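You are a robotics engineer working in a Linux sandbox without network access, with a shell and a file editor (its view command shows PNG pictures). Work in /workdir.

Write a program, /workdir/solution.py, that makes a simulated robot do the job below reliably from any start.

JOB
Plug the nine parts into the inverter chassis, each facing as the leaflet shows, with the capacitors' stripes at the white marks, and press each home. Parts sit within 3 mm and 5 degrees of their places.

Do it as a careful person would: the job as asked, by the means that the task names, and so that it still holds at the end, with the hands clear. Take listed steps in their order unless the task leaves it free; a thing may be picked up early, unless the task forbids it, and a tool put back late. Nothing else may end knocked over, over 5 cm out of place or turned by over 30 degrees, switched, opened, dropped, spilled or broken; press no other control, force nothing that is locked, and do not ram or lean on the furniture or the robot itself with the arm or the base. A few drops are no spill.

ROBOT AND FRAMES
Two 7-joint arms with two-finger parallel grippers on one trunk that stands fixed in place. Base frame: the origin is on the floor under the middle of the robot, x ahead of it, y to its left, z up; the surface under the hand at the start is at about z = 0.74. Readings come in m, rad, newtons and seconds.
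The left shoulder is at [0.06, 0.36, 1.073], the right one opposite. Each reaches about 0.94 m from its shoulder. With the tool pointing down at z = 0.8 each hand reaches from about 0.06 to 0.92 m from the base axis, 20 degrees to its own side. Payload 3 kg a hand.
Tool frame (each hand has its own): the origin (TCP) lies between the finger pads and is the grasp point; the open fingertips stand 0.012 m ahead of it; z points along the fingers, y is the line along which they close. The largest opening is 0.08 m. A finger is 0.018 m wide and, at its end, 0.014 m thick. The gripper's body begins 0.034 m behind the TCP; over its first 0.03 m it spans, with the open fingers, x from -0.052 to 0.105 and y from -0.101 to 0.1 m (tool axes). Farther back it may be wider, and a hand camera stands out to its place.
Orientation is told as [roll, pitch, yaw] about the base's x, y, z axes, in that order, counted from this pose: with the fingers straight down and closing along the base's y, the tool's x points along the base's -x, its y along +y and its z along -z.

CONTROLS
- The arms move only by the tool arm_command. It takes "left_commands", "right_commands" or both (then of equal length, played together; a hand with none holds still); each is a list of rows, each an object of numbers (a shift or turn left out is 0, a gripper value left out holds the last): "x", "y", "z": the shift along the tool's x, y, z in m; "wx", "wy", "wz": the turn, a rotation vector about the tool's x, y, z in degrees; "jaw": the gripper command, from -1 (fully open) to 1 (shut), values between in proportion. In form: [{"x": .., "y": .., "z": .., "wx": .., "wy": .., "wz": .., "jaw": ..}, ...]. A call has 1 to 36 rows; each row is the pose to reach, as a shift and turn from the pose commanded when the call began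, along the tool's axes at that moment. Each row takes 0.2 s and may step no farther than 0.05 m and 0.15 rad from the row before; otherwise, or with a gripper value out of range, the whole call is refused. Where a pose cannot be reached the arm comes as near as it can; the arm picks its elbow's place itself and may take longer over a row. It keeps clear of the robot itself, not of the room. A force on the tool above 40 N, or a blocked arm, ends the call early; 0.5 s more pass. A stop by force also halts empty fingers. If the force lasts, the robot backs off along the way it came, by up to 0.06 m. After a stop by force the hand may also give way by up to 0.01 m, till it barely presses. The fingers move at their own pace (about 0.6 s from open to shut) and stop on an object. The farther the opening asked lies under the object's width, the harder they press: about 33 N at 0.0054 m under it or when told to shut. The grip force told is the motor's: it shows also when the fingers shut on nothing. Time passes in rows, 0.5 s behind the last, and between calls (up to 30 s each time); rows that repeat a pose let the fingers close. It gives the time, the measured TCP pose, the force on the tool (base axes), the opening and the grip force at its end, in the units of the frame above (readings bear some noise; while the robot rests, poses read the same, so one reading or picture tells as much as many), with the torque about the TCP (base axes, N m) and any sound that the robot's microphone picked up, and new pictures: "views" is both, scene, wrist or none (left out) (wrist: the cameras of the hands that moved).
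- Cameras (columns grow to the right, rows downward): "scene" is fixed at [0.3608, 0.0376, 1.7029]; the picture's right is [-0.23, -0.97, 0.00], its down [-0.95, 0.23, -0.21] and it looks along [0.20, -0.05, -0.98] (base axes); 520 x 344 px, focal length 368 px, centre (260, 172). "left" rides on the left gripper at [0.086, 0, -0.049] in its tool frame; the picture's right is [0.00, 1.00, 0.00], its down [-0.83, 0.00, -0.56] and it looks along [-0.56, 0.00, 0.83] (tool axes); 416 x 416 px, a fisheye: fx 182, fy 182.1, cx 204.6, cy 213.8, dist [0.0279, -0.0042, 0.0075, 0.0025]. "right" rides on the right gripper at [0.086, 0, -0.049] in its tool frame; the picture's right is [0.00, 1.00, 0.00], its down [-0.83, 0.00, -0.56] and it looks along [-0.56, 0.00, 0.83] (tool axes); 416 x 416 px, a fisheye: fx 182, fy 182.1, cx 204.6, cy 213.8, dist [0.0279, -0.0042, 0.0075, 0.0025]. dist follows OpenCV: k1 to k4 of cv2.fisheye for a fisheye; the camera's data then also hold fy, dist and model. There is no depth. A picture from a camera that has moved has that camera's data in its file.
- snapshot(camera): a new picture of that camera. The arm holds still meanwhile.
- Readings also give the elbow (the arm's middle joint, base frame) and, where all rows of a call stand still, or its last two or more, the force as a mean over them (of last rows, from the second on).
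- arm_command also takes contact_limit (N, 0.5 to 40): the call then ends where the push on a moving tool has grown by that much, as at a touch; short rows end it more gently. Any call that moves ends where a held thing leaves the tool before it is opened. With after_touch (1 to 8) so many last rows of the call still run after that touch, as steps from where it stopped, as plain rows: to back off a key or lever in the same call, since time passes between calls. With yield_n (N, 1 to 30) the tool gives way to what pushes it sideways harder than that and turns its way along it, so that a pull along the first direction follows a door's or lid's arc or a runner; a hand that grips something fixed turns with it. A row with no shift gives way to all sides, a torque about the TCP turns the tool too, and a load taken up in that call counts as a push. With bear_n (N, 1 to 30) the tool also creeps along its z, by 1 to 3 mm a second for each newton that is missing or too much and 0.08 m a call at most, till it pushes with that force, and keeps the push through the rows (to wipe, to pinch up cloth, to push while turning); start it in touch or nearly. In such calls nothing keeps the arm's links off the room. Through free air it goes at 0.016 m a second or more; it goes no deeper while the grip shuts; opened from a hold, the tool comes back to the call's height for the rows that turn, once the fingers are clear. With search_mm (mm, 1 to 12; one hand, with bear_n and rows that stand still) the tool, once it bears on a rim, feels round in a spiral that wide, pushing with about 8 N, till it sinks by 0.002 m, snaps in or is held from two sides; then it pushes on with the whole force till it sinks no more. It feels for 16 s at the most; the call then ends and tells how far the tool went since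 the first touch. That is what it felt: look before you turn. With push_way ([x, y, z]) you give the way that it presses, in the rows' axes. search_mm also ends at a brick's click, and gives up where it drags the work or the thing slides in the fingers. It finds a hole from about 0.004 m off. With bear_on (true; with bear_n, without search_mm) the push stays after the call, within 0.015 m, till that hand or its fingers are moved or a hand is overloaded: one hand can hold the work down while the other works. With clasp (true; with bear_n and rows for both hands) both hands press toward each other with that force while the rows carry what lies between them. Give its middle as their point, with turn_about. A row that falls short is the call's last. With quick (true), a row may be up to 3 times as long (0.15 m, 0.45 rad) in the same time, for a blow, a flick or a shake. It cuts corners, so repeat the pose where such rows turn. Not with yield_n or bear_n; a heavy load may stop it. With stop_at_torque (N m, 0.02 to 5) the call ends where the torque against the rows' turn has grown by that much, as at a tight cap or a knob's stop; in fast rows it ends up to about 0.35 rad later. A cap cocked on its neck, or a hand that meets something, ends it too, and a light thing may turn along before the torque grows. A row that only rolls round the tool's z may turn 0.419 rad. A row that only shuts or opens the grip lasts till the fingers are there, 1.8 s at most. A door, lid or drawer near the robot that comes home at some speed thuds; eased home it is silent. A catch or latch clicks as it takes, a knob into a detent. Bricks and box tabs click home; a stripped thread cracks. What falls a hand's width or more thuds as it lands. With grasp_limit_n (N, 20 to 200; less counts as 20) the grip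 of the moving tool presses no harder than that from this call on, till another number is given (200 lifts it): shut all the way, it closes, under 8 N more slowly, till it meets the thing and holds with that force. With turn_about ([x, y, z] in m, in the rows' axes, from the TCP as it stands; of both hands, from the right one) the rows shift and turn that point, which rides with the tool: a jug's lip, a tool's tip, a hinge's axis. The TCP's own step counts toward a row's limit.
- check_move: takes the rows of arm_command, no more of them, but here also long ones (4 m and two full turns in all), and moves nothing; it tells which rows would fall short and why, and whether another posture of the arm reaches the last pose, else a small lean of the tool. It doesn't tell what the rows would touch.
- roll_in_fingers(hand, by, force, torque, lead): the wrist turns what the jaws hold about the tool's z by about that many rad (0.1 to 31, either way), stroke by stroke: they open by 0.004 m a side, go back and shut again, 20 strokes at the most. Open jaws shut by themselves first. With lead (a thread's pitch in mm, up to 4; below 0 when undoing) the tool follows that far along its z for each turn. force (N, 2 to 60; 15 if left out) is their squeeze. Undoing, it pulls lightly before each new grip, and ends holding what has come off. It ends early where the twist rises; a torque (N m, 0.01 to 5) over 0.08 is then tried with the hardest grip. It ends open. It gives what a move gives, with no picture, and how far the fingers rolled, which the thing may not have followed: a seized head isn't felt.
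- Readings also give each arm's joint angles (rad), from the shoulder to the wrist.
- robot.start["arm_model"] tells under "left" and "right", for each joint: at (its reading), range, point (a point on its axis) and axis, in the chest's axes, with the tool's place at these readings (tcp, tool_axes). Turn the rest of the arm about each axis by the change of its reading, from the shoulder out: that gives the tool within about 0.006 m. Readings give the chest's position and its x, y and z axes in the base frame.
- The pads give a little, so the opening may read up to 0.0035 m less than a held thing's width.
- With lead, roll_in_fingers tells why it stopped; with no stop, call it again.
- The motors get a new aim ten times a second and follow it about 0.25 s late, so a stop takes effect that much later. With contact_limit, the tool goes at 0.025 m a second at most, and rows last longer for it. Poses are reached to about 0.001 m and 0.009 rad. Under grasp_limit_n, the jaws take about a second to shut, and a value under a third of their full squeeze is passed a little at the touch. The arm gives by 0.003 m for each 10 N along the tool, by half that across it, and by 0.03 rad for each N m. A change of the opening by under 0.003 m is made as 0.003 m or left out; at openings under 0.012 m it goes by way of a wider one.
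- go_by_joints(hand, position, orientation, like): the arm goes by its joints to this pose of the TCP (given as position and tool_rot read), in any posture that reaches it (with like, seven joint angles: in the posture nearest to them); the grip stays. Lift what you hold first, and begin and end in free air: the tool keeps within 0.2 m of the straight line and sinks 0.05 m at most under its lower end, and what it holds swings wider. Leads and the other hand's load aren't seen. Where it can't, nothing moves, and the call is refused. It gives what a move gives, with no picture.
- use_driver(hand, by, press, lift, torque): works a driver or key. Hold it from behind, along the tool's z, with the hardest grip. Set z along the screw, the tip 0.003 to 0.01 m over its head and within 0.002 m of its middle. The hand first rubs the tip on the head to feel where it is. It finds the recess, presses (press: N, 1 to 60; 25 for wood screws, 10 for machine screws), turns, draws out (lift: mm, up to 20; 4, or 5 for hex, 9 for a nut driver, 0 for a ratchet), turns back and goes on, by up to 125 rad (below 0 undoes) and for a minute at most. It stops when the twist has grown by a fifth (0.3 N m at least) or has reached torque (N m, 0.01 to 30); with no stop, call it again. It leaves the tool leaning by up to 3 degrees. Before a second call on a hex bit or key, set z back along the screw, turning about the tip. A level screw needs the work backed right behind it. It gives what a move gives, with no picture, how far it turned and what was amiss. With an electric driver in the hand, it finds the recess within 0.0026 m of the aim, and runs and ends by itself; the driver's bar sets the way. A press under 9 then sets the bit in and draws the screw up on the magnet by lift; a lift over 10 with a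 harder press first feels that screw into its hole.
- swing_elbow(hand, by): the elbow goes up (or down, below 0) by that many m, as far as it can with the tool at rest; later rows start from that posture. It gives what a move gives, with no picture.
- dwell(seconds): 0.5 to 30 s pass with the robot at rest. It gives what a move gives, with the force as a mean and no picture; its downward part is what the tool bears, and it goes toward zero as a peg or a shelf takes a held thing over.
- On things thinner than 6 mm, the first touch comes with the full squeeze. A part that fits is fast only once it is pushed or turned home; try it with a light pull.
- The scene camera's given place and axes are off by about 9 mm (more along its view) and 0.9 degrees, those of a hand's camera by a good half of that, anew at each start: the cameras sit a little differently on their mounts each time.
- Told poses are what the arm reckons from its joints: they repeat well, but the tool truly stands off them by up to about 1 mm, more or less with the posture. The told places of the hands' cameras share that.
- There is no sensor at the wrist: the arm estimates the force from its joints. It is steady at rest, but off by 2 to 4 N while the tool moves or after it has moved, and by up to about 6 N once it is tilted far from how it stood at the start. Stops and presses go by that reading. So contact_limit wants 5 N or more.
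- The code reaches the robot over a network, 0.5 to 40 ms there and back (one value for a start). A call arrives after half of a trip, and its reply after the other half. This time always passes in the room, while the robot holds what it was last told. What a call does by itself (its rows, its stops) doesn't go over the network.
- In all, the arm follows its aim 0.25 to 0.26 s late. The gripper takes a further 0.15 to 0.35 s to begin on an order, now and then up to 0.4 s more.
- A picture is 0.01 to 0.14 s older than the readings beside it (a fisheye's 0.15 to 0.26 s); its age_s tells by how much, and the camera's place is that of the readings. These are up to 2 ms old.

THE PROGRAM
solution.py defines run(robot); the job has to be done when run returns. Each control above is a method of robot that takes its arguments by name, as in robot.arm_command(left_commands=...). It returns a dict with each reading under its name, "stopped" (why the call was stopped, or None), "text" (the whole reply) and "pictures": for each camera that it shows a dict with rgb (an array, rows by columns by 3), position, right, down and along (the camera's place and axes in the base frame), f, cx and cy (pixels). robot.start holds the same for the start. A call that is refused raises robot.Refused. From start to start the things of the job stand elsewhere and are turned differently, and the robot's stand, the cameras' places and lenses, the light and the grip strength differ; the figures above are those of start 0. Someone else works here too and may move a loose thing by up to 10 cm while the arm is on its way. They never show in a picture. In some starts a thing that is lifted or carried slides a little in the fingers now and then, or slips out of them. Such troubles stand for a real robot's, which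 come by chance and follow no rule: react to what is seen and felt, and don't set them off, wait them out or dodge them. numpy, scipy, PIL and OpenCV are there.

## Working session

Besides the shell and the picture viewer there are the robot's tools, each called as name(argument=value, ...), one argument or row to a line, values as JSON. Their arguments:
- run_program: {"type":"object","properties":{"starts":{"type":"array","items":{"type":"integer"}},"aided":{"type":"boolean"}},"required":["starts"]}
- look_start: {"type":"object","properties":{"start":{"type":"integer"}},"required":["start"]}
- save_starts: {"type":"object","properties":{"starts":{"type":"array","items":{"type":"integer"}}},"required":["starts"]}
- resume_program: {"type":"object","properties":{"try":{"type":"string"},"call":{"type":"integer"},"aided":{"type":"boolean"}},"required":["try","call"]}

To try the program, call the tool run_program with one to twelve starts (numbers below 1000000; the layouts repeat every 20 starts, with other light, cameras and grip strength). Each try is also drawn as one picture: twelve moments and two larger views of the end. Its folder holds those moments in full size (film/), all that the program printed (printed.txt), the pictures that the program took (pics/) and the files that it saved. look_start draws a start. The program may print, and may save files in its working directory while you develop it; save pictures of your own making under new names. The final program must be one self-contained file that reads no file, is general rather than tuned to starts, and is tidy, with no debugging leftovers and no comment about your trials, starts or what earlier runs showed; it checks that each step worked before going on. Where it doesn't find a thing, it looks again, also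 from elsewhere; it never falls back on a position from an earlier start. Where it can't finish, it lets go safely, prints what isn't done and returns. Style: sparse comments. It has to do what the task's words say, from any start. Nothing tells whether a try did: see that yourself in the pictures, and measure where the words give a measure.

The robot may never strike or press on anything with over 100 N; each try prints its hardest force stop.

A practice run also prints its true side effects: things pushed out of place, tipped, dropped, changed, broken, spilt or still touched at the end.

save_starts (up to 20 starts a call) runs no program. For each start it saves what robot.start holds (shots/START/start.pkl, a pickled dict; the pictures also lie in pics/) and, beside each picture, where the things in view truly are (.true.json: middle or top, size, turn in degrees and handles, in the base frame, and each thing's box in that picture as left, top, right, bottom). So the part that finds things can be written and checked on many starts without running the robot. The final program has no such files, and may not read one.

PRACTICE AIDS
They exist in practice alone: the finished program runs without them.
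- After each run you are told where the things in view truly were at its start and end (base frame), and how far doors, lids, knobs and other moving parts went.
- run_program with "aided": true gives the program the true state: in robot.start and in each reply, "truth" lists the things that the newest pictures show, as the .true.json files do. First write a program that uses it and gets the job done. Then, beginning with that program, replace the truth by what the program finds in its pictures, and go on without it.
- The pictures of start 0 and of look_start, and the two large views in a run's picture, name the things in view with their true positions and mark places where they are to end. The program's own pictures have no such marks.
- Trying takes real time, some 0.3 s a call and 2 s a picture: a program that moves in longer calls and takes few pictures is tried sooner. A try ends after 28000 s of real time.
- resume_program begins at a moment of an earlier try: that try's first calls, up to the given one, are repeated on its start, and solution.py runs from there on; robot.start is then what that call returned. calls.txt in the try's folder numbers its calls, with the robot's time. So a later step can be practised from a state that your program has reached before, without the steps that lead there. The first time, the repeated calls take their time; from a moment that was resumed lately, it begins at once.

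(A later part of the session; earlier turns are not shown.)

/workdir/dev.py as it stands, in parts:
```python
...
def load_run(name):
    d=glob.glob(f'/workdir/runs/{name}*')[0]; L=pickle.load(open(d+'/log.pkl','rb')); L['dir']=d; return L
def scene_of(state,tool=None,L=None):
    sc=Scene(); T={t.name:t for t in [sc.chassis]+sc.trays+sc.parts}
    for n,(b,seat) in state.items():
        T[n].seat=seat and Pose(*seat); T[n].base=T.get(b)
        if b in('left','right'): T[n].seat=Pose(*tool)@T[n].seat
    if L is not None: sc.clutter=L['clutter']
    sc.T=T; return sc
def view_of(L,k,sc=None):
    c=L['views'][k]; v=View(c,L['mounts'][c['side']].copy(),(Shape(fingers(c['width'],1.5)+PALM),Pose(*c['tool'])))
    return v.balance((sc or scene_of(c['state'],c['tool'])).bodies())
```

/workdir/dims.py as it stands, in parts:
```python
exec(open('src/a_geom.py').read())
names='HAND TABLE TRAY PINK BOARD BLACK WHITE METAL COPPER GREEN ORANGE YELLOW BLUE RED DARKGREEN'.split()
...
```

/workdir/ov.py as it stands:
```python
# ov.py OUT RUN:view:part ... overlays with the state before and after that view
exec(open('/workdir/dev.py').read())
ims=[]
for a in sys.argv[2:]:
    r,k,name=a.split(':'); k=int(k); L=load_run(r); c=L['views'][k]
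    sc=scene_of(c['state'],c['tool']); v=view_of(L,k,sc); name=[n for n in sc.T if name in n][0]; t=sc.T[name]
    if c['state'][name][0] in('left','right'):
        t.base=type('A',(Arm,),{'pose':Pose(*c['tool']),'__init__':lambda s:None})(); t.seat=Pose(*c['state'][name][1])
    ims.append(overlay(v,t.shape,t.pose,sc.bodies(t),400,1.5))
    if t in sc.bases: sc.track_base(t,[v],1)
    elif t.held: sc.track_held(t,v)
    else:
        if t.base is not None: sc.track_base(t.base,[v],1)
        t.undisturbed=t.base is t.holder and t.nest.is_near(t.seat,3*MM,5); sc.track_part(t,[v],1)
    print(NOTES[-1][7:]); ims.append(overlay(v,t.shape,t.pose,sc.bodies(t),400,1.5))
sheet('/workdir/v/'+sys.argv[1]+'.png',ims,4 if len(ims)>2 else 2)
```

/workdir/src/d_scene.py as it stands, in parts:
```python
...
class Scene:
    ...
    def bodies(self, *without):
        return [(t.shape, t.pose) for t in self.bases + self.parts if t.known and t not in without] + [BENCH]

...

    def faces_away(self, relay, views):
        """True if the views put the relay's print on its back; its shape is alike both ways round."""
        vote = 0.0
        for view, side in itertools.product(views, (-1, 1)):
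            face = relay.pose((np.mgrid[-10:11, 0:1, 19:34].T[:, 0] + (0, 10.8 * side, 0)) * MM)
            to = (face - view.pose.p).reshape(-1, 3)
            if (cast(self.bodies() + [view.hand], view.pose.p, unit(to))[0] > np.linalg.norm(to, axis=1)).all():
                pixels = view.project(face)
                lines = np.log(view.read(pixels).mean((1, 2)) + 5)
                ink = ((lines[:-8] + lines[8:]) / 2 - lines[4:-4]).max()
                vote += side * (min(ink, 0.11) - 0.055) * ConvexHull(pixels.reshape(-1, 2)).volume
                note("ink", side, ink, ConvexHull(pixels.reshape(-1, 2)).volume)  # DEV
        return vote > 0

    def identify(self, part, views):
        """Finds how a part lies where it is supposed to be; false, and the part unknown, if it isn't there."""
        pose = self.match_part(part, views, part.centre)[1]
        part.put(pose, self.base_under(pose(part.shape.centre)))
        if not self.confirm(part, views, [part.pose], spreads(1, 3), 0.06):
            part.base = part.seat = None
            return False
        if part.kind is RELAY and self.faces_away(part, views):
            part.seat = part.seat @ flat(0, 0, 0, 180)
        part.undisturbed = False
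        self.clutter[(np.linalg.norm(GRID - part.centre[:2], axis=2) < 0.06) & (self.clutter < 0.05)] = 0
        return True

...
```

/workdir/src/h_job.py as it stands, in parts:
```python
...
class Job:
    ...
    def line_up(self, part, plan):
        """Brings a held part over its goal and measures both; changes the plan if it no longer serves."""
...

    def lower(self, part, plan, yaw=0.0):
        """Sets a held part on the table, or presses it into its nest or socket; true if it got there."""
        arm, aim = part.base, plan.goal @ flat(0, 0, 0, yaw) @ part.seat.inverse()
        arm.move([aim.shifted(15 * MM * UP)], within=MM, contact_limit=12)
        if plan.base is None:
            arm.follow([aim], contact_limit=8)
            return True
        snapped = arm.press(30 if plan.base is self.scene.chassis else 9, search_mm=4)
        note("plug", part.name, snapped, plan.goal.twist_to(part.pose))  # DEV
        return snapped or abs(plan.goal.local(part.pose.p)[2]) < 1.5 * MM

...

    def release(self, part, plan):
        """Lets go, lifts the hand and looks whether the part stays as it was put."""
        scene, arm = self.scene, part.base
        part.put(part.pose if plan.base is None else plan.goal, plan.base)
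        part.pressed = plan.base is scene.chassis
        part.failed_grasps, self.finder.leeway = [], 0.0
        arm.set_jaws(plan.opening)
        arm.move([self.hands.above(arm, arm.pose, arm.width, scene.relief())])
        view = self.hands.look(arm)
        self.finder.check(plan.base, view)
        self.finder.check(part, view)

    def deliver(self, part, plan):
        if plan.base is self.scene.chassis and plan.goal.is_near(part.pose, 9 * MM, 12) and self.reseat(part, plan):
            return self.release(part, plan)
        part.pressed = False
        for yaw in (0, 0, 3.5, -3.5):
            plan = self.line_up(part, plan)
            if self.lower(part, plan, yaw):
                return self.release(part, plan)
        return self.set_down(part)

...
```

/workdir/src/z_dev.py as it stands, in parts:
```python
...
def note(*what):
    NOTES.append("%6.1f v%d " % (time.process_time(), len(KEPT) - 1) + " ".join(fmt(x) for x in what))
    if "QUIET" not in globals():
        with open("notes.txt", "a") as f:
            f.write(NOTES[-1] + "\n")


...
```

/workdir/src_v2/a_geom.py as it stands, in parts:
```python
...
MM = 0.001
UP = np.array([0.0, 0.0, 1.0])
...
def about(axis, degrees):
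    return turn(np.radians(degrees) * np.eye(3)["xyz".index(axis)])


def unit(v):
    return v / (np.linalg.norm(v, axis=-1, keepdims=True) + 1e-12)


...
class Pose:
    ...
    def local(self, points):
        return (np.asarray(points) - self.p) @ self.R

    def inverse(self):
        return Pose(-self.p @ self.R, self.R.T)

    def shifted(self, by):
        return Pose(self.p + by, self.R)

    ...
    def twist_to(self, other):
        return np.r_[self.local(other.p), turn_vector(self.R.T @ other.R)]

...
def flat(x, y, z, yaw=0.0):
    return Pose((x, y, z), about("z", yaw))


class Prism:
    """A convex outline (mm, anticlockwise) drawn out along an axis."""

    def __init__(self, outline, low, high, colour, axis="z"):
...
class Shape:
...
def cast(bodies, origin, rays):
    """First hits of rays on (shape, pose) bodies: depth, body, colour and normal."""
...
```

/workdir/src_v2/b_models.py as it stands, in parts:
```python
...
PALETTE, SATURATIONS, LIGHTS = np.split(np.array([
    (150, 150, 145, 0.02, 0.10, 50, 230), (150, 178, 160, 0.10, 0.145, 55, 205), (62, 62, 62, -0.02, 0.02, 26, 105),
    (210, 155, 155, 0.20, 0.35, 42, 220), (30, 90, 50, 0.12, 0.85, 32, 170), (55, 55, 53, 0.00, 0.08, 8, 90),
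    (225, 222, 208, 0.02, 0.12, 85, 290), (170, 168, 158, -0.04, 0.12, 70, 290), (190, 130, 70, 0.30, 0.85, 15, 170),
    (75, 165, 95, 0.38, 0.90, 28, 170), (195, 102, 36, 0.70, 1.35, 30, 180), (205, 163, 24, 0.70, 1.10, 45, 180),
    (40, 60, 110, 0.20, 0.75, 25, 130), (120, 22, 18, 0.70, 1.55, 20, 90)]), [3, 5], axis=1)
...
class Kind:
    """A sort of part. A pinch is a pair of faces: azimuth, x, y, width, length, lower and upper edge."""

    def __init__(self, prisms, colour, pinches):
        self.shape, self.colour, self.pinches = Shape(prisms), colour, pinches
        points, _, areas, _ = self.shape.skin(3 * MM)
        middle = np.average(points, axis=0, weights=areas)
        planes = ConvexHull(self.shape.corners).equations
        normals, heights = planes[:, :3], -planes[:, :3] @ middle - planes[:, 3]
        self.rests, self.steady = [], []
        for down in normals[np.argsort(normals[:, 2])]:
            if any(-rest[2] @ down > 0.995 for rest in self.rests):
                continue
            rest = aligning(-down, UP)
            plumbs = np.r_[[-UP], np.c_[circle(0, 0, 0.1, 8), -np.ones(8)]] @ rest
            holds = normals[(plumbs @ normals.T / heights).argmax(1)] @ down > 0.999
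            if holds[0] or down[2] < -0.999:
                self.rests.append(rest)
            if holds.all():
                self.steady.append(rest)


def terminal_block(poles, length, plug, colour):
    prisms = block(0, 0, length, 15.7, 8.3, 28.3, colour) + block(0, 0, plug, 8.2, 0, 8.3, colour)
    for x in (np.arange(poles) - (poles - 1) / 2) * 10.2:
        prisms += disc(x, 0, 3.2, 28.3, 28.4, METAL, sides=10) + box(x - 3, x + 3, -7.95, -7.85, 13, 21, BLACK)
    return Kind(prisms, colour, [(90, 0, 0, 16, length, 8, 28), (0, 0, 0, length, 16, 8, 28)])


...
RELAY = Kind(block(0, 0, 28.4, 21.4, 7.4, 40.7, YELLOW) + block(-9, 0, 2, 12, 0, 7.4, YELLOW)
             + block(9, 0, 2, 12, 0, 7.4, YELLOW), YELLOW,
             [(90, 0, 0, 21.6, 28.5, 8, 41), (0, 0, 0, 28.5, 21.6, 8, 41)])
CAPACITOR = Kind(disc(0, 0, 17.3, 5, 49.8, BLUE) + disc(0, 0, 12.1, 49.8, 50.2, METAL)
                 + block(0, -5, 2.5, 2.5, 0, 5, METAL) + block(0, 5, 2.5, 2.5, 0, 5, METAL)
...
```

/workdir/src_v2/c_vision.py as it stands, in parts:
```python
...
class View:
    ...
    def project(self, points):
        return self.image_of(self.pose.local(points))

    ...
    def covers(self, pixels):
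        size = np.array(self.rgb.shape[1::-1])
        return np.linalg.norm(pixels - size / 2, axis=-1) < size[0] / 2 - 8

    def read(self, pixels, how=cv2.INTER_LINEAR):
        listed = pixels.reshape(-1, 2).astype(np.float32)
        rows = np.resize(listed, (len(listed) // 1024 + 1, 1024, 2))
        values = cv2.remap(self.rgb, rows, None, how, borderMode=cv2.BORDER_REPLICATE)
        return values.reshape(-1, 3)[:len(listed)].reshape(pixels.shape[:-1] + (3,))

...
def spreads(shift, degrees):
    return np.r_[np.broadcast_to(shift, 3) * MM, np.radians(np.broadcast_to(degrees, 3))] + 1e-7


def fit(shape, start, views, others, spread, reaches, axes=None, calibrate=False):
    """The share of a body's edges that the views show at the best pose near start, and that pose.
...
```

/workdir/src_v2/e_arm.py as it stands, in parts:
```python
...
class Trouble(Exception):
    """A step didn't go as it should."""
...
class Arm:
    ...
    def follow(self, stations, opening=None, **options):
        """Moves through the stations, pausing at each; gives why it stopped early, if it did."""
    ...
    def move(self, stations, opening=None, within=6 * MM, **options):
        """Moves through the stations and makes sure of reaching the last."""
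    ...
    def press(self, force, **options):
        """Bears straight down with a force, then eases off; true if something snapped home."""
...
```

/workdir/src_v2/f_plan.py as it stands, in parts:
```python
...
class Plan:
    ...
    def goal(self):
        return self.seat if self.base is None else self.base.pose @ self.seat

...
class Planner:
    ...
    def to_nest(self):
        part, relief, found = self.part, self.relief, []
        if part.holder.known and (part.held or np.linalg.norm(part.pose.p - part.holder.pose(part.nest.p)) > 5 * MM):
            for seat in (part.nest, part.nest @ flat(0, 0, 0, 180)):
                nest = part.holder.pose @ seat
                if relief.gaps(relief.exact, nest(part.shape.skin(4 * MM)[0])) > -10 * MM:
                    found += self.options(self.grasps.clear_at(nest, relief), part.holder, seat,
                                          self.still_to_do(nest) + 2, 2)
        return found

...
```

```bash
cd /workdir && OMP_NUM_THREADS=1 python3 ov.py a 016_start64:35:orange 016_start64:37:orange 016_start64:39:orange 016_start64:40:orange 016_start64:42:orange 016_start64:44:orange; sed -n 185,205p runs/016_start64/notes.txt | cut -c1-250
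```

```text
v-1 track orange terminal block 0.87 0.83 [0.1 -0.0 0.5 | -0.32 0.29 0.17] 
v-1 held orange terminal block 0.85 [-0.2 -0.2 -0.1 | 0.04 -0.28 -0.12] 0.85 [-0.2 -0.2 -0.1 | 0.04 -0.28 -0.12] [0.85, 0.76, 0.33, 0.3, 0.76, 0.58]
v-1 track orange terminal block 0.92 0.76 [-0.1 0.4 -0.7 | 0.52 -0.35 0.15] 
v-1 held orange terminal block 0.95 [-0.1 -0.1 -0.3 | -0.14 0.32 0.08] 0.95 [-0.1 -0.1 -0.3 | -0.14 0.32 0.08] [0.95, 0.87, 0.87, 0.85, 0.85, 0.28]
v-1 track orange terminal block 0.80 0.97 [0.5 -0.1 0.0 | 0.18 0.03 0.16] 
v-1 track orange terminal block 0.89 0.95 [0.3 0.2 0.1 | 0.16 -0.17 -0.43] 
  85.1 v75 plug first capacitor False [1.0 0.6 6.0 | 1.83 2.27 0.01]
  85.4 v76 track chassis 0.80 0.99 [0.0 -0.2 0.0 | 0.03 -0.01 0.03] 
  85.5 v76 held first capacitor 0.81 [0.0 -0.3 0.4 | 0.02 -0.00 -0.57] 0.81 [0.0 -0.3 0.4 | 0.02 -0.00 -0.57] [0.81, 0.72, 0.65, 0.6, 0.76, 0.72]
  85.5 v76 miss [-0.8 0.5 -0.6 | -0.26 -0.17 0.20]
  85.5 v76 press 30 593.00 snap [-2.5, -3.7, 4.2] stopped in row 6 (left hand): it sank and bears again, or is held from two sides; the commanded pose is now the measured one
  85.5 v76 plug first capacitor True [-0.6 0.6 1.7 | -0.09 1.39 -1.20]
  85.8 v77 track chassis 0.80 0.91 [-0.0 0.3 0.2 | 0.02 -0.00 0.02] 
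  86.0 v77 track first capacitor 0.84 0.99 [0.1 0.3 0.1 | -0.04 0.30 4.06] 
  89.5 v77 plan first capacitor left 1.75 [0.0, 0.0, 0.043] 0.30 0.02 34.60 44.60 chassis [0.4402, 0.1707, 0.7816] 0.02
  89.5 v77 check 10 every row is in reach
  89.8 v78 track chassis 0.72 0.67 [-1.4 -0.3 0.7 | -0.02 -0.03 -0.25] 
  90.0 v78 track first capacitor 0.84 0.95 [-0.3 -0.6 0.0 | 0.15 -0.10 0.39] 
  90.0 v78 grip 34.50 [-0.1 -0.1 0.2 | -0.00 0.03 0.37] [0.6, 1.5, 3.2]
  90.0 v78 press 30 618.10 None [3.4, 1.2, 2.7] stopped in row 6 (left hand): it sank and bears again, or is held from two sides; the commanded pose is now the measured one
  90.3 v79 track chassis 0.70 0.68 [0.3 -0.3 0.8 | -0.02 -0.02 -0.03] 
  90.5 v79 track first capacitor 0.86 0.96 [-0.2 -0.3 -0.0 | 0.00 0.01 0.38] 
  94.3 v79 plan second capacitor left 1.99 [0.0, 0.0, 0.043] 0.13 0.03 34.60 44.60 chassis [0.496, 0.1831, 0.7822] 0.03
  94.3 v79 check 9 every row is in reach
  94.5 v80 track capacitor tray 0.63 1.00 [1.1 -0.5 0.6 | -0.00 0.06 -0.06] 
  94.7 v80 track second capacitor 0.83 0.97 [-0.6 -0.6 -0.0 | 0.11 0.19 0.02] 
  94.7 v80 grip 34.30 [-0.3 0.0 0.5 | -0.03 -0.27 -0.13] [0.2, 1.8, 3.5]
```

View /workdir/v/a.png

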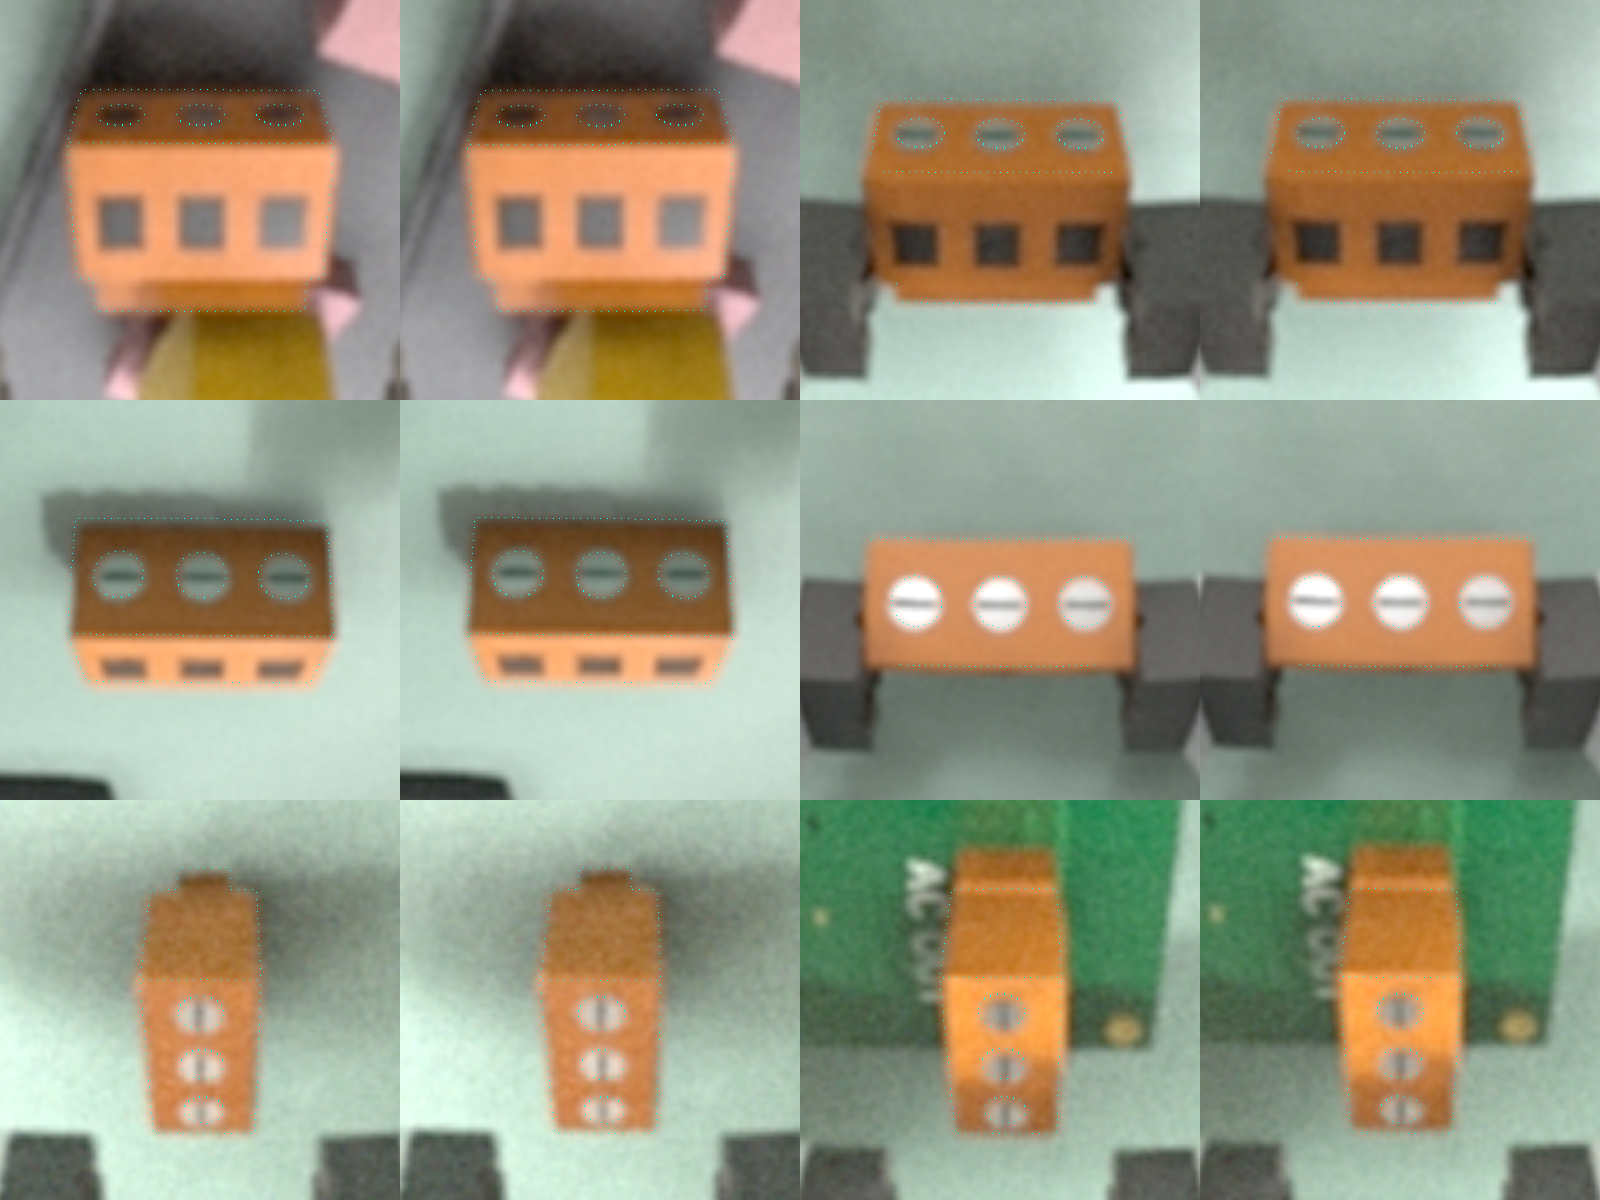

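```bash
cd /workdir && grep -h -c "plug" runs/01[456]*/notes.txt | paste -sd+ | bc; grep -A1 "press 30 [0-9.]* None" runs/01[456]*/notes.txt | cut -c1-150; echo; grep -h "press" runs/01[456]*/notes.txt | awk '{print $4,$6}' | sort | uniq -c
```

```text
runs/015_start42/notes.txt:  57.9 v49 press 30 364.40 None [8.5, 0.7, 2.0] None
runs/015_start42/notes.txt-  58.3 v50 track chassis 0.54 0.53 [0.4 -1.4 0.3 | -0.02 -0.01 -0.57] 
--
runs/015_start50/notes.txt:  59.9 v47 press 30 349.80 None [-0.5, -1.8, 0.8] stopped in row 6 (left hand): it sank and bears again, or is held from tw
runs/015_start50/notes.txt-  59.9 v47 plug first capacitor False [-0.9 0.0 3.7 | -0.90 -0.80 0.17]
--
runs/016_start64/notes.txt:  43.4 v43 press 30 311.00 None [2.8, -1.1, 0.6] stopped in row 6 (left hand): it sank and bears again, or is held from two
runs/016_start64/notes.txt-  43.4 v43 plug orange terminal block False [0.8 -0.1 0.0 | -0.36 -0.11 -0.51]
--
runs/016_start64/notes.txt:  85.1 v75 press 30 584.30 None [-2.5, -4.7, 0.6] stopped in row 6 (left hand): it sank and bears again, or is held from tw
runs/016_start64/notes.txt-  85.1 v75 plug first capacitor False [1.0 0.6 6.0 | 1.83 2.27 0.01]
--
runs/016_start64/notes.txt:  90.0 v78 press 30 618.10 None [3.4, 1.2, 2.7] stopped in row 6 (left hand): it sank and bears again, or is held from two 
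runs/016_start64/notes.txt-  90.3 v79 track chassis 0.70 0.68 [0.3 -0.3 0.8 | -0.02 -0.02 -0.03] 

      5 30 None
    179 30 snapbash: bc: command not found
```

```bash
cd /workdir && cat > t13.py <<'E'
exec(open('/workdir/dev.py').read())
import warnings; warnings.simplefilter('ignore')
# name: (columns x, y, z, gap)
M={'relay':(np.arange(-10,11),10.8,26.3,4),'green terminal block':(np.add.outer([-5.1,5.1],[-1.5,0,1.5]).ravel(),8,17,6.5),'orange terminal block':(np.add.outer([-10.2,0,10.2],[-1.5,0,1.5]).ravel(),8,17,6.5)}
out={n:[] for n in M}
for r in sorted(glob.glob('runs/01[456]*')):
    r=r[5:]; L=load_run(r)
    for k,c in enumerate(L['views']):
      st=c['state']; v=None
      for name,(xs,y,z,gap) in M.items():
        if st[name][1] is None or (st[name][0] in st and st[st[name][0]][1] is None) or k<18: continue
        if r=='016_start64' and 'orange' in name: continue
        sc=scene_of(st,c['tool']); t=sc.T[name]
        v=v or view_of(L,k,sc)
        loc=t.pose.local(v.pose.p)-t.shape.centre; d=np.linalg.norm(loc); px=v.project(t.centre)
        if d>0.16 or not v.covers(px): continue
        pose=None
        for side in(-1,1):
            cos=side*(loc[1]-side*y*MM)/d
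            if cos<0.15: continue
            if pose is None: sup,pose=fit(t.shape,t.pose,[v],sc.bodies(t),spreads(1.5,2),(4,3,2,1.5))
            if sup<0.56: continue
            g=np.stack(np.meshgrid(z+np.arange(-gap-2,gap+2.1),[side*y],xs,indexing='ij'),-1)[:,0,:,::-1]*MM
            w=pose(g); dist=np.linalg.norm(w-v.pose.p,axis=-1)
            dep=cast(sc.bodies(t)+[v.hand],v.pose.p,unit(w-v.pose.p).reshape(-1,3))[0].reshape(dist.shape)
            if (dep<dist).any(): continue
            px=v.project(w); rgb=v.read(px).mean(1); res=[]
            for a in(0,.6,1):
                rows=np.log(np.maximum(rgb@unit(PALETTE[t.colour]-a*PALETTE[t.colour].mean()),0)+4); n=int(2*gap)
                mid=np.interp(np.arange(len(rows)-n)+gap,np.arange(len(rows)),rows)
                res.append((np.minimum(rows[:-n],rows[n:])-mid).max())
            out[name].append((side,ConvexHull(px.reshape(-1,2)).volume,*res,r[-2:],k))
for n in M:
  for side in(-1,1):
    o=[x for x in out[n] if x[0]==side and x[1]>60]; a=np.array([x[2:5] for x in o]); print(n,side,len(o)); print(np.round(np.percentile(a,[0,5,50,95,100],axis=0).T,3))
    print([(round(x[1]),round(x[3],2),x[5],x[6]) for x in sorted(o,key=lambda x:-side*x[3])[:6]])
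E
OMP_NUM_THREADS=1 python3 t13.py
```

```text
relay -1 72
[[-0.14   0.014  0.125  0.195  0.264]
 [-0.139  0.006  0.111  0.195  0.27 ]
 [-0.135 -0.024  0.068  0.2    0.285]]
[(482, np.float64(-0.14), '79', 55), (137, np.float64(-0.01), '42', 34), (74, np.float64(-0.01), '43', 56), (290, np.float64(0.0), '79', 56), (181, np.float64(0.01), '73', 23), (174, np.float64(0.02), '47', 36)]
relay 1 49
[[-0.078 -0.046 -0.006  0.011  0.029]
 [-0.081 -0.044 -0.012  0.003  0.022]
 [-0.089 -0.036 -0.018  0.004  0.006]]
[(219, np.float64(0.02), '49', 45), (976, np.float64(0.0), '79', 63), (220, np.float64(0.0), '41', 52), (642, np.float64(0.0), '64', 62), (824, np.float64(0.0), '47', 47), (478, np.float64(0.0), '49', 44)]
green terminal block -1 48
[[-0.021  0.024  0.71   1.398  1.527]
 [-0.038  0.017  0.814  1.427  1.534]
 [-0.563 -0.16   1.421  2.208  2.592]]
[(87, np.float64(-0.04), '55', 19), (245, np.float64(-0.01), '50', 19), (160, np.float64(0.01), '55', 20), (161, np.float64(0.03), '79', 19), (152, np.float64(0.03), '54', 19), (97, np.float64(0.05), '54', 20)]
green terminal block 1 89
[[-0.285 -0.158 -0.086  0.782  1.162]
 [-0.278 -0.157 -0.089  0.79   1.178]
 [-0.229 -0.162 -0.096  0.712  1.416]]
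[(278, np.float64(1.18), '55', 18), (257, np.float64(1.16), '79', 18), (273, np.float64(1.07), '54', 18), (176, np.float64(0.86), '50', 18), (217, np.float64(0.81), '49', 18), (155, np.float64(0.76), '71', 19)]
orange terminal block -1 109
[[0.178 0.373 1.036 1.658 1.783]
 [0.256 0.455 1.093 1.777 1.945]
 [0.011 0.484 1.34  2.666 3.341]]
[(149, np.float64(0.26), '48', 40), (177, np.float64(0.3), '41', 23), (141, np.float64(0.3), '78', 34), (193, np.float64(0.32), '47', 45), (161, np.float64(0.41), '43', 37), (515, np.float64(0.45), '40', 23)]
orange terminal block 1 44
[[-0.172 -0.128 -0.063  0.551  1.426]
 [-0.178 -0.146 -0.066  0.729  1.632]
 [-0.235 -0.133 -0.073  1.718  2.429]]
[(554, np.float64(1.63), '73', 45), (605, np.float64(1.14), '73', 46), (596, np.float64(0.86), '73', 44), (1015, np.float64(0.0), '47', 31), (1245, np.float64(0.0), '77', 38), (672, np.float64(-0.0), '50', 32)]
```

```bash
cd /workdir && python3 - <<'E'
p='src/d_scene.py'; s=open(p).read()
a=s.index('    def faces_away('); b=s.index('    def identify(')
s=s[:a]+'''    def faces_away(self, part, views):
        """True if the views put the marks of a part's front on its back."""
        (xs, y, z, gap, faint), vote = part.kind.marks, 0.0
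        tint = unit(PALETTE[part.colour] - PALETTE[part.colour].mean() / 2)
        for view, side in itertools.product(views, (-1, 1)):
            face = part.pose(MM * np.array([[(x, side * y, z + k) for x in xs] for k in range(-gap - 2, gap + 3)]))
            to = (face - view.pose.p).reshape(-1, 3)
            if (cast(self.bodies() + [view.hand], view.pose.p, unit(to))[0] > np.linalg.norm(to, axis=1)).all():
                pixels = view.project(face)
                lines = np.log(np.maximum(view.read(pixels).mean(1) @ tint, 0) + 4)
                dark = (np.minimum(lines[:5], lines[-5:]) - lines[gap:gap + 5]).max()
                area = cv2.contourArea(cv2.convexHull(np.float32(pixels.reshape(-1, 2))))
                vote += side * np.clip(dark - faint, -faint, faint) * area
                note("ink", part.name, side, dark, area)  # DEV
        return vote > 0

'''+s[b:]
s=s.replace('''        if part.kind is RELAY and self.faces_away(part, views):
            part.seat = part.seat @ flat(0, 0, 0, 180)
''','''        if part.kind.marks and self.faces_away(part, views):
            note("EVENT flipped", part.name)  # DEV
            part.seat = part.seat @ HALF_TURN
''')
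open(p,'w').write(s)

p='src/a_geom.py'; s=open(p).read()
s=s.replace('''    return Pose((x, y, z), about("z", yaw))

''','''    return Pose((x, y, z), about("z", yaw))


HALF_TURN = flat(0, 0, 0, 180)

''')
open(p,'w').write(s)

p='src/f_plan.py'; s=open(p).read()
s=s.replace("part.nest @ flat(0, 0, 0, 180)","part.nest @ HALF_TURN")
open(p,'w').write(s)

p='src/b_models.py'; s=open(p).read()
s=s.replace('''    """A sort of part. A pinch is a pair of faces: azimuth, x, y, width, length, lower and upper edge."""

    def __init__(self, prisms, colour, pinches):
        self.shape, self.colour, self.pinches = Shape(prisms), colour, pinches
''','''    """A sort of part.

    A pinch is a pair of faces: azimuth, x, y, width, length, lower and upper edge. Marks tell the front
    of a shape that is alike both ways round: xs, y, z, the way up and down to the plain face, least contrast.
    """

    def __init__(self, prisms, colour, pinches, marks=None):
        self.shape, self.colour, self.pinches, self.marks = Shape(prisms), colour, pinches, marks
''')
s=s.replace('''    for x in (np.arange(poles) - (poles - 1) / 2) * 10.2:
''','''    places = (np.arange(poles) - (poles - 1) / 2) * 10.2
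    for x in places:
''')
s=s.replace('''    return Kind(prisms, colour, [(90, 0, 0, 16, length, 8, 28), (0, 0, 0, length, 16, 8, 28)])
''','''    return Kind(prisms, colour, [(90, 0, 0, 16, length, 8, 28), (0, 0, 0, length, 16, 8, 28)],
                (np.r_[places - 1.5, places, places + 1.5], 8, 17, 6, 0.13))
''')
s=s.replace('''             [(90, 0, 0, 21.6, 28.5, 8, 41), (0, 0, 0, 28.5, 21.6, 8, 41)])
''','''             [(90, 0, 0, 21.6, 28.5, 8, 41), (0, 0, 0, 28.5, 21.6, 8, 41)], (range(-10, 11), 10.8, 26.3, 4, 0.045))
''')
open(p,'w').write(s)

p='src/h_job.py'; s=open(p).read()
a=s.index('    def lower('); b=s.index('    def release(')
s=s[:a]+'''    def is_sunk(self, part, plan):
        return abs(plan.goal.local(part.pose.p)[2]) < 1.5 * MM

    def lower(self, part, plan, yaw=0.0):
        """Sets a held part on the table, or presses it into its nest or socket; true if it got there."""
        arm, aim = part.base, plan.goal @ flat(0, 0, 0, yaw) @ part.seat.inverse()
        arm.move([aim.shifted(15 * MM * UP)], within=MM, contact_limit=12)
        if plan.base is None:
            arm.follow([aim], contact_limit=8)
            return True
        snapped = arm.press(30 if plan.base is self.scene.chassis else 9, search_mm=4)
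        note("plug", part.name, snapped, plan.goal.twist_to(part.pose))  # DEV
        return snapped if plan.base is self.scene.chassis else self.is_sunk(part, plan)

    def reseat(self, part, plan):
        """Squares up a held part that already stands in its socket and presses it; true if it is home."""
        arm = part.base
        arm.follow([Pose(part.pose.p, plan.goal.R) @ part.seat.inverse()], contact_limit=12)
        part.reseats += part.pressed
        return arm.press(30, search_mm=2) or part.pressed

'''+s[b:]
s=s.replace('''        part.pressed = False
        for yaw in (0, 0, 3.5, -3.5):
            plan = self.line_up(part, plan)
            if self.lower(part, plan, yaw):
                return self.release(part, plan)
''','''        part.pressed, silent = False, 0
        for yaw in (0, 0, 3.5, -3.5):
            plan = self.line_up(part, plan)
            if self.lower(part, plan, yaw):
                return self.release(part, plan)
            silent += self.is_sunk(part, plan)
            if silent > 1 and part.kind.marks:
                part.seat = part.seat @ HALF_TURN
                raise Trouble("it goes in without a snap, so it seems to be the wrong way round")
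''')
open(p,'w').write(s)
E
./build.sh dev
OMP_NUM_THREADS=1 python3 ov.py a 016_start77:65:first\ cap 016_start77:66:first\ cap 016_start77:67:first\ cap 016_start77:68:first\ cap 016_start77:69:first\ cap 016_start77:70:first\ cap; grep -n "" runs/016_start77/notes.txt | sed -n 150,200p | cut -c1-250
```

```text
1789 solution.py
v-1 track first capacitor 0.69 0.41 [-2.5 -4.2 0.8 | 0.32 0.66 -0.91] other
v-1 track first capacitor 0.70 0.98 [-1.1 -2.0 -1.0 | 0.03 -0.19 -1.67] other
v-1 held first capacitor 0.32 [-3.1 0.2 1.4 | -0.02 2.39 -0.15] 0.21 [0.1 -0.3 -1.0 | 0.03 -1.13 0.95] [0.21, 0.06, 0.28, 0.24, 0.32, 0.16]
v-1 held first capacitor 0.32 [8.8 0.2 -7.9 | 1.14 -31.65 4.31] 0.30 [-0.2 0.2 -0.8 | 0.01 -0.33 -0.32] [0.3, 0.22, 0.12, 0.11, 0.14, 0.32]
v-1 held first capacitor 0.46 [-0.0 -0.6 -0.6 | -0.01 0.16 3.50] 0.46 [-0.0 -0.6 -0.6 | -0.01 0.16 3.50] [0.46, 0.38, 0.19, 0.2, 0.36, 0.12]
v-1 track first capacitor 0.27 0.45 [0.4 -2.2 -0.3 | -1.92 -0.37 0.08] 
150:  73.9 v59 match first capacitor [(6, 11, 98), (6, -174, 94), (6, 4, 86), (6, 154, 98), (-24, 2, 93), (-32, 1, 13), (-31, -169, 14), (-15, -174, 11)]
151:  75.2 v59 match first capacitor [(319, 10, 102), (322, -162, 74), (291, 8, 106), (239, -2, 104), (338, 163, 83), (376, -149, 77), (340, -137, 86), (338, 129, 80)]
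152:  76.9 v62 match first capacitor [(22300, -1, 90), (22294, -1, 90), (16710, 179, 90), (16498, 179, 90), (16282, -17, 89), (18679, -9, 83), (16537, 179, 90), (16993, 179, 90)]
153:  76.9 v62 track first capacitor 0.71 0.90 [-0.0 0.0 -0.0 | 0.01 -0.03 0.09] 
154:  76.9 v62 found first capacitor [0.6729, 0.2144, 0.7631] -1.06 89.78
155:  78.0 v62 plan first capacitor left 26.03 [0.0043, -0.0025, 0.0323] 4.82 5.00 34.60 44.60 None [0.3329, 0.1618, 0.7572] 90.00
156:  78.0 v62 check 13 every row is in reach
157:  78.2 v63 track capacitor tray 0.59 1.00 [0.4 -0.4 0.4 | 0.10 -0.01 -0.23] 
158:  78.4 v63 track first capacitor 0.83 0.78 [0.6 1.0 -0.0 | 0.22 -0.58 -1.00] 
159:  78.4 v63 grip 33.70 [0.5 -0.0 0.1 | -0.21 0.12 0.36] [-0.2, 0.5, 0.4]
160:  78.6 v64 held first capacitor 0.79 [-0.2 0.1 -0.4 | -0.04 -0.47 0.06] 0.79 [-0.2 0.1 -0.4 | -0.04 -0.47 0.06] [0.79, 0.68, 0.09, 0.04, 0.08, 0.12]
161:  78.8 v65 track first capacitor 0.69 0.41 [-2.5 -4.2 0.8 | 0.32 0.66 -0.91] other
162:  81.0 v65 plan first capacitor left 17.85 [0.0021, -0.0012, 0.0357] 34.39 40.54 34.60 44.60 None [0.3578, 0.1295, 0.7404] 17.45
163:  81.0 v65 check 17 every row is in reach
164:  81.1 v66 track first capacitor 0.70 0.98 [-1.1 -2.0 -1.0 | 0.03 -0.19 -1.67] other
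165:  81.2 v66 grip 33.90 [0.1 0.5 0.9 | -0.05 0.22 0.04] [1.8, 0.5, 1.5]
166:  81.4 v67 held first capacitor 0.32 [-3.1 0.2 1.4 | -0.02 2.39 -0.15] 0.21 [0.1 -0.3 -1.0 | 0.03 -1.13 0.95] [0.21, 0.06, 0.28, 0.24, 0.32, 0.16]
167:  81.5 v67 plan first capacitor left 25.90 [0.0041, -0.0022, 0.0333] 40.31 32.83 33.90 43.90 None [0.3456, 0.1001, 0.7572] 90.00
168:  81.5 v67 check 9 every row is in reach
169:  81.6 v68 held first capacitor 0.32 [8.8 0.2 -7.9 | 1.14 -31.65 4.31] 0.30 [-0.2 0.2 -0.8 | 0.01 -0.33 -0.32] [0.3, 0.22, 0.12, 0.11, 0.14, 0.32]
170:  81.7 v68 plan first capacitor left 13.56 [-0.006, 0.0031, 0.0299] 32.89 13.39 33.90 43.90 None [0.3541, 0.1244, 0.7404] 17.45
171:  81.8 v68 check 8 every row is in reach
172:  81.9 v69 held first capacitor 0.46 [-0.0 -0.6 -0.6 | -0.01 0.16 3.50] 0.46 [-0.0 -0.6 -0.6 | -0.01 0.16 3.50] [0.46, 0.38, 0.19, 0.2, 0.36, 0.12]
173:  82.1 v70 track first capacitor 0.27 0.45 [0.4 -2.2 -0.3 | -1.92 -0.37 0.08] 
174:  82.1 v70 TROUBLE first capacitor the first capacitor isn't where it was
175:  82.6 v73 track first capacitor 0.20 0.50 [-10.9 5.9 2.8 | -1.29 -1.10 0.14] other
176:  82.7 v73 seeds first capacitor [[0.3583, 0.1183, 0.7718], [0.354, 0.11, 0.748], [0.358, 0.082, 0.748], [0.194, 0.634, 0.7893], [0.222, 0.574, 0.768]]
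177:  84.1 v73 match first capacitor [(11508, -166, 90), (11498, -167, 90), (11524, -166, 90), (8570, 14, 89), (8968, 15, 89), (9444, 16, 89), (9439, 12, 88), (11527, -166, 90)]
178:  85.4 v73 match first capacitor [(11443, -167, 90), (11468, -166, 90), (11505, -167, 89), (11503, -166, 90), (9334, 11, 91), (9455, 16, 89), (9329, 17, 89), (9218, 16, 90)]
179:  86.6 v73 match first capacitor [(11503, -167, 90), (9184, 11, 91), (11543, -168, 89), (8359, 14, 89), (9398, 9, 91), (9467, 11, 88), (9560, 11, 88), (8556, 16, 93)]
180:  87.8 v73 match first capacitor [(289, 42, 38), (206, 39, 37), (204, -138, 178), (237, 3, 43), (225, -119, 178), (244, 86, 4), (196, 83, 48), (181, -38, 20)]
181:  89.0 v73 match first capacitor [(158, -107, 162), (153, 66, 27), (200, 9, 18), (182, 107, 40), (192, 55, 8), (148, 45, 19), (193, -155, 30), (179, -175, 27)]
182:  90.6 v76 match first capacitor [(24048, -169, 89), (24065, -169, 89), (18513, 16, 89), (18490, 11, 91), (20149, 18, 89), (19096, 15, 89), (18970, 16, 89), (18635, 16, 89)]
183:  90.6 v76 track first capacitor 0.73 0.95 [-0.0 0.0 0.0 | 0.02 0.03 0.02] 
184:  90.6 v76 found first capacitor [0.3591, 0.0996, 0.7577] -169.49 89.07
185:  92.8 v76 plan first capacitor left 17.57 [0.0043, -0.0012, 0.0317] 34.24 38.33 34.60 44.60 None [0.3616, 0.1286, 0.7404] 17.45
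186:  92.8 v76 check 14 every row is in reach
187:  92.9 v77 track first capacitor 0.80 0.99 [-0.1 0.0 0.4 | 0.24 -1.02 -0.20] 
188:  92.9 v77 grip 34.00 [0.1 0.1 0.3 | 0.07 -0.06 -0.28] [1.7, -1.5, 0.9]
189:  93.1 v78 held first capacitor 0.68 [-0.1 0.8 -0.4 | 0.13 0.19 -0.09] 0.68 [-0.1 0.8 -0.4 | 0.13 0.19 -0.09] [0.68, 0.66, 0.46, 0.09, 0.54, 0.26]
190:  93.3 v79 track first capacitor 0.68 0.84 [-0.1 0.6 -0.3 | 0.08 1.09 -2.24] 
191:  97.0 v79 plan first capacitor left 2.17 [0.0005, -0.0, 0.033] 6.20 9.95 34.60 44.60 chassis [0.6846, 0.032, 0.7814] 0.13
192:  97.0 v79 check 10 every row is in reach
193:  97.2 v80 track first capacitor 0.88 0.90 [-0.6 0.9 0.1 | -0.45 -0.75 -0.25] 
194:  97.2 v80 grip 34.30 [0.6 -0.4 -0.0 | 0.43 -0.10 0.12] [0.4, -1.9, 3.4]
195:  97.5 v81 track chassis 0.76 0.88 [-0.2 -0.3 0.2 | 0.13 -0.01 0.00] 
196:  97.7 v81 held first capacitor 0.72 [-1.6 0.8 0.2 | 0.03 2.08 -0.05] 0.72 [-1.6 0.8 0.2 | 0.03 2.08 -0.05] [0.72, 0.37, 0.17, 0.19, 0.68, 0.18]
197:  97.7 v81 press 30 631.30 snap [0.8, -1.2, 1.1] stopped in row 6 (left hand): it sank and bears again, or is held from two sides; the commanded pose is now the measured one
198:  97.7 v81 plug first capacitor True [0.4 -0.1 0.6 | 0.30 0.21 0.15]
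199:  98.1 v82 track chassis 0.76 0.89 [0.4 -0.2 0.1 | 0.13 0.04 -0.00] 
200:  98.3 v82 track first capacitor 0.69 0.84 [-0.1 0.2 -0.1 | 0.17 0.62 0.07] 
```

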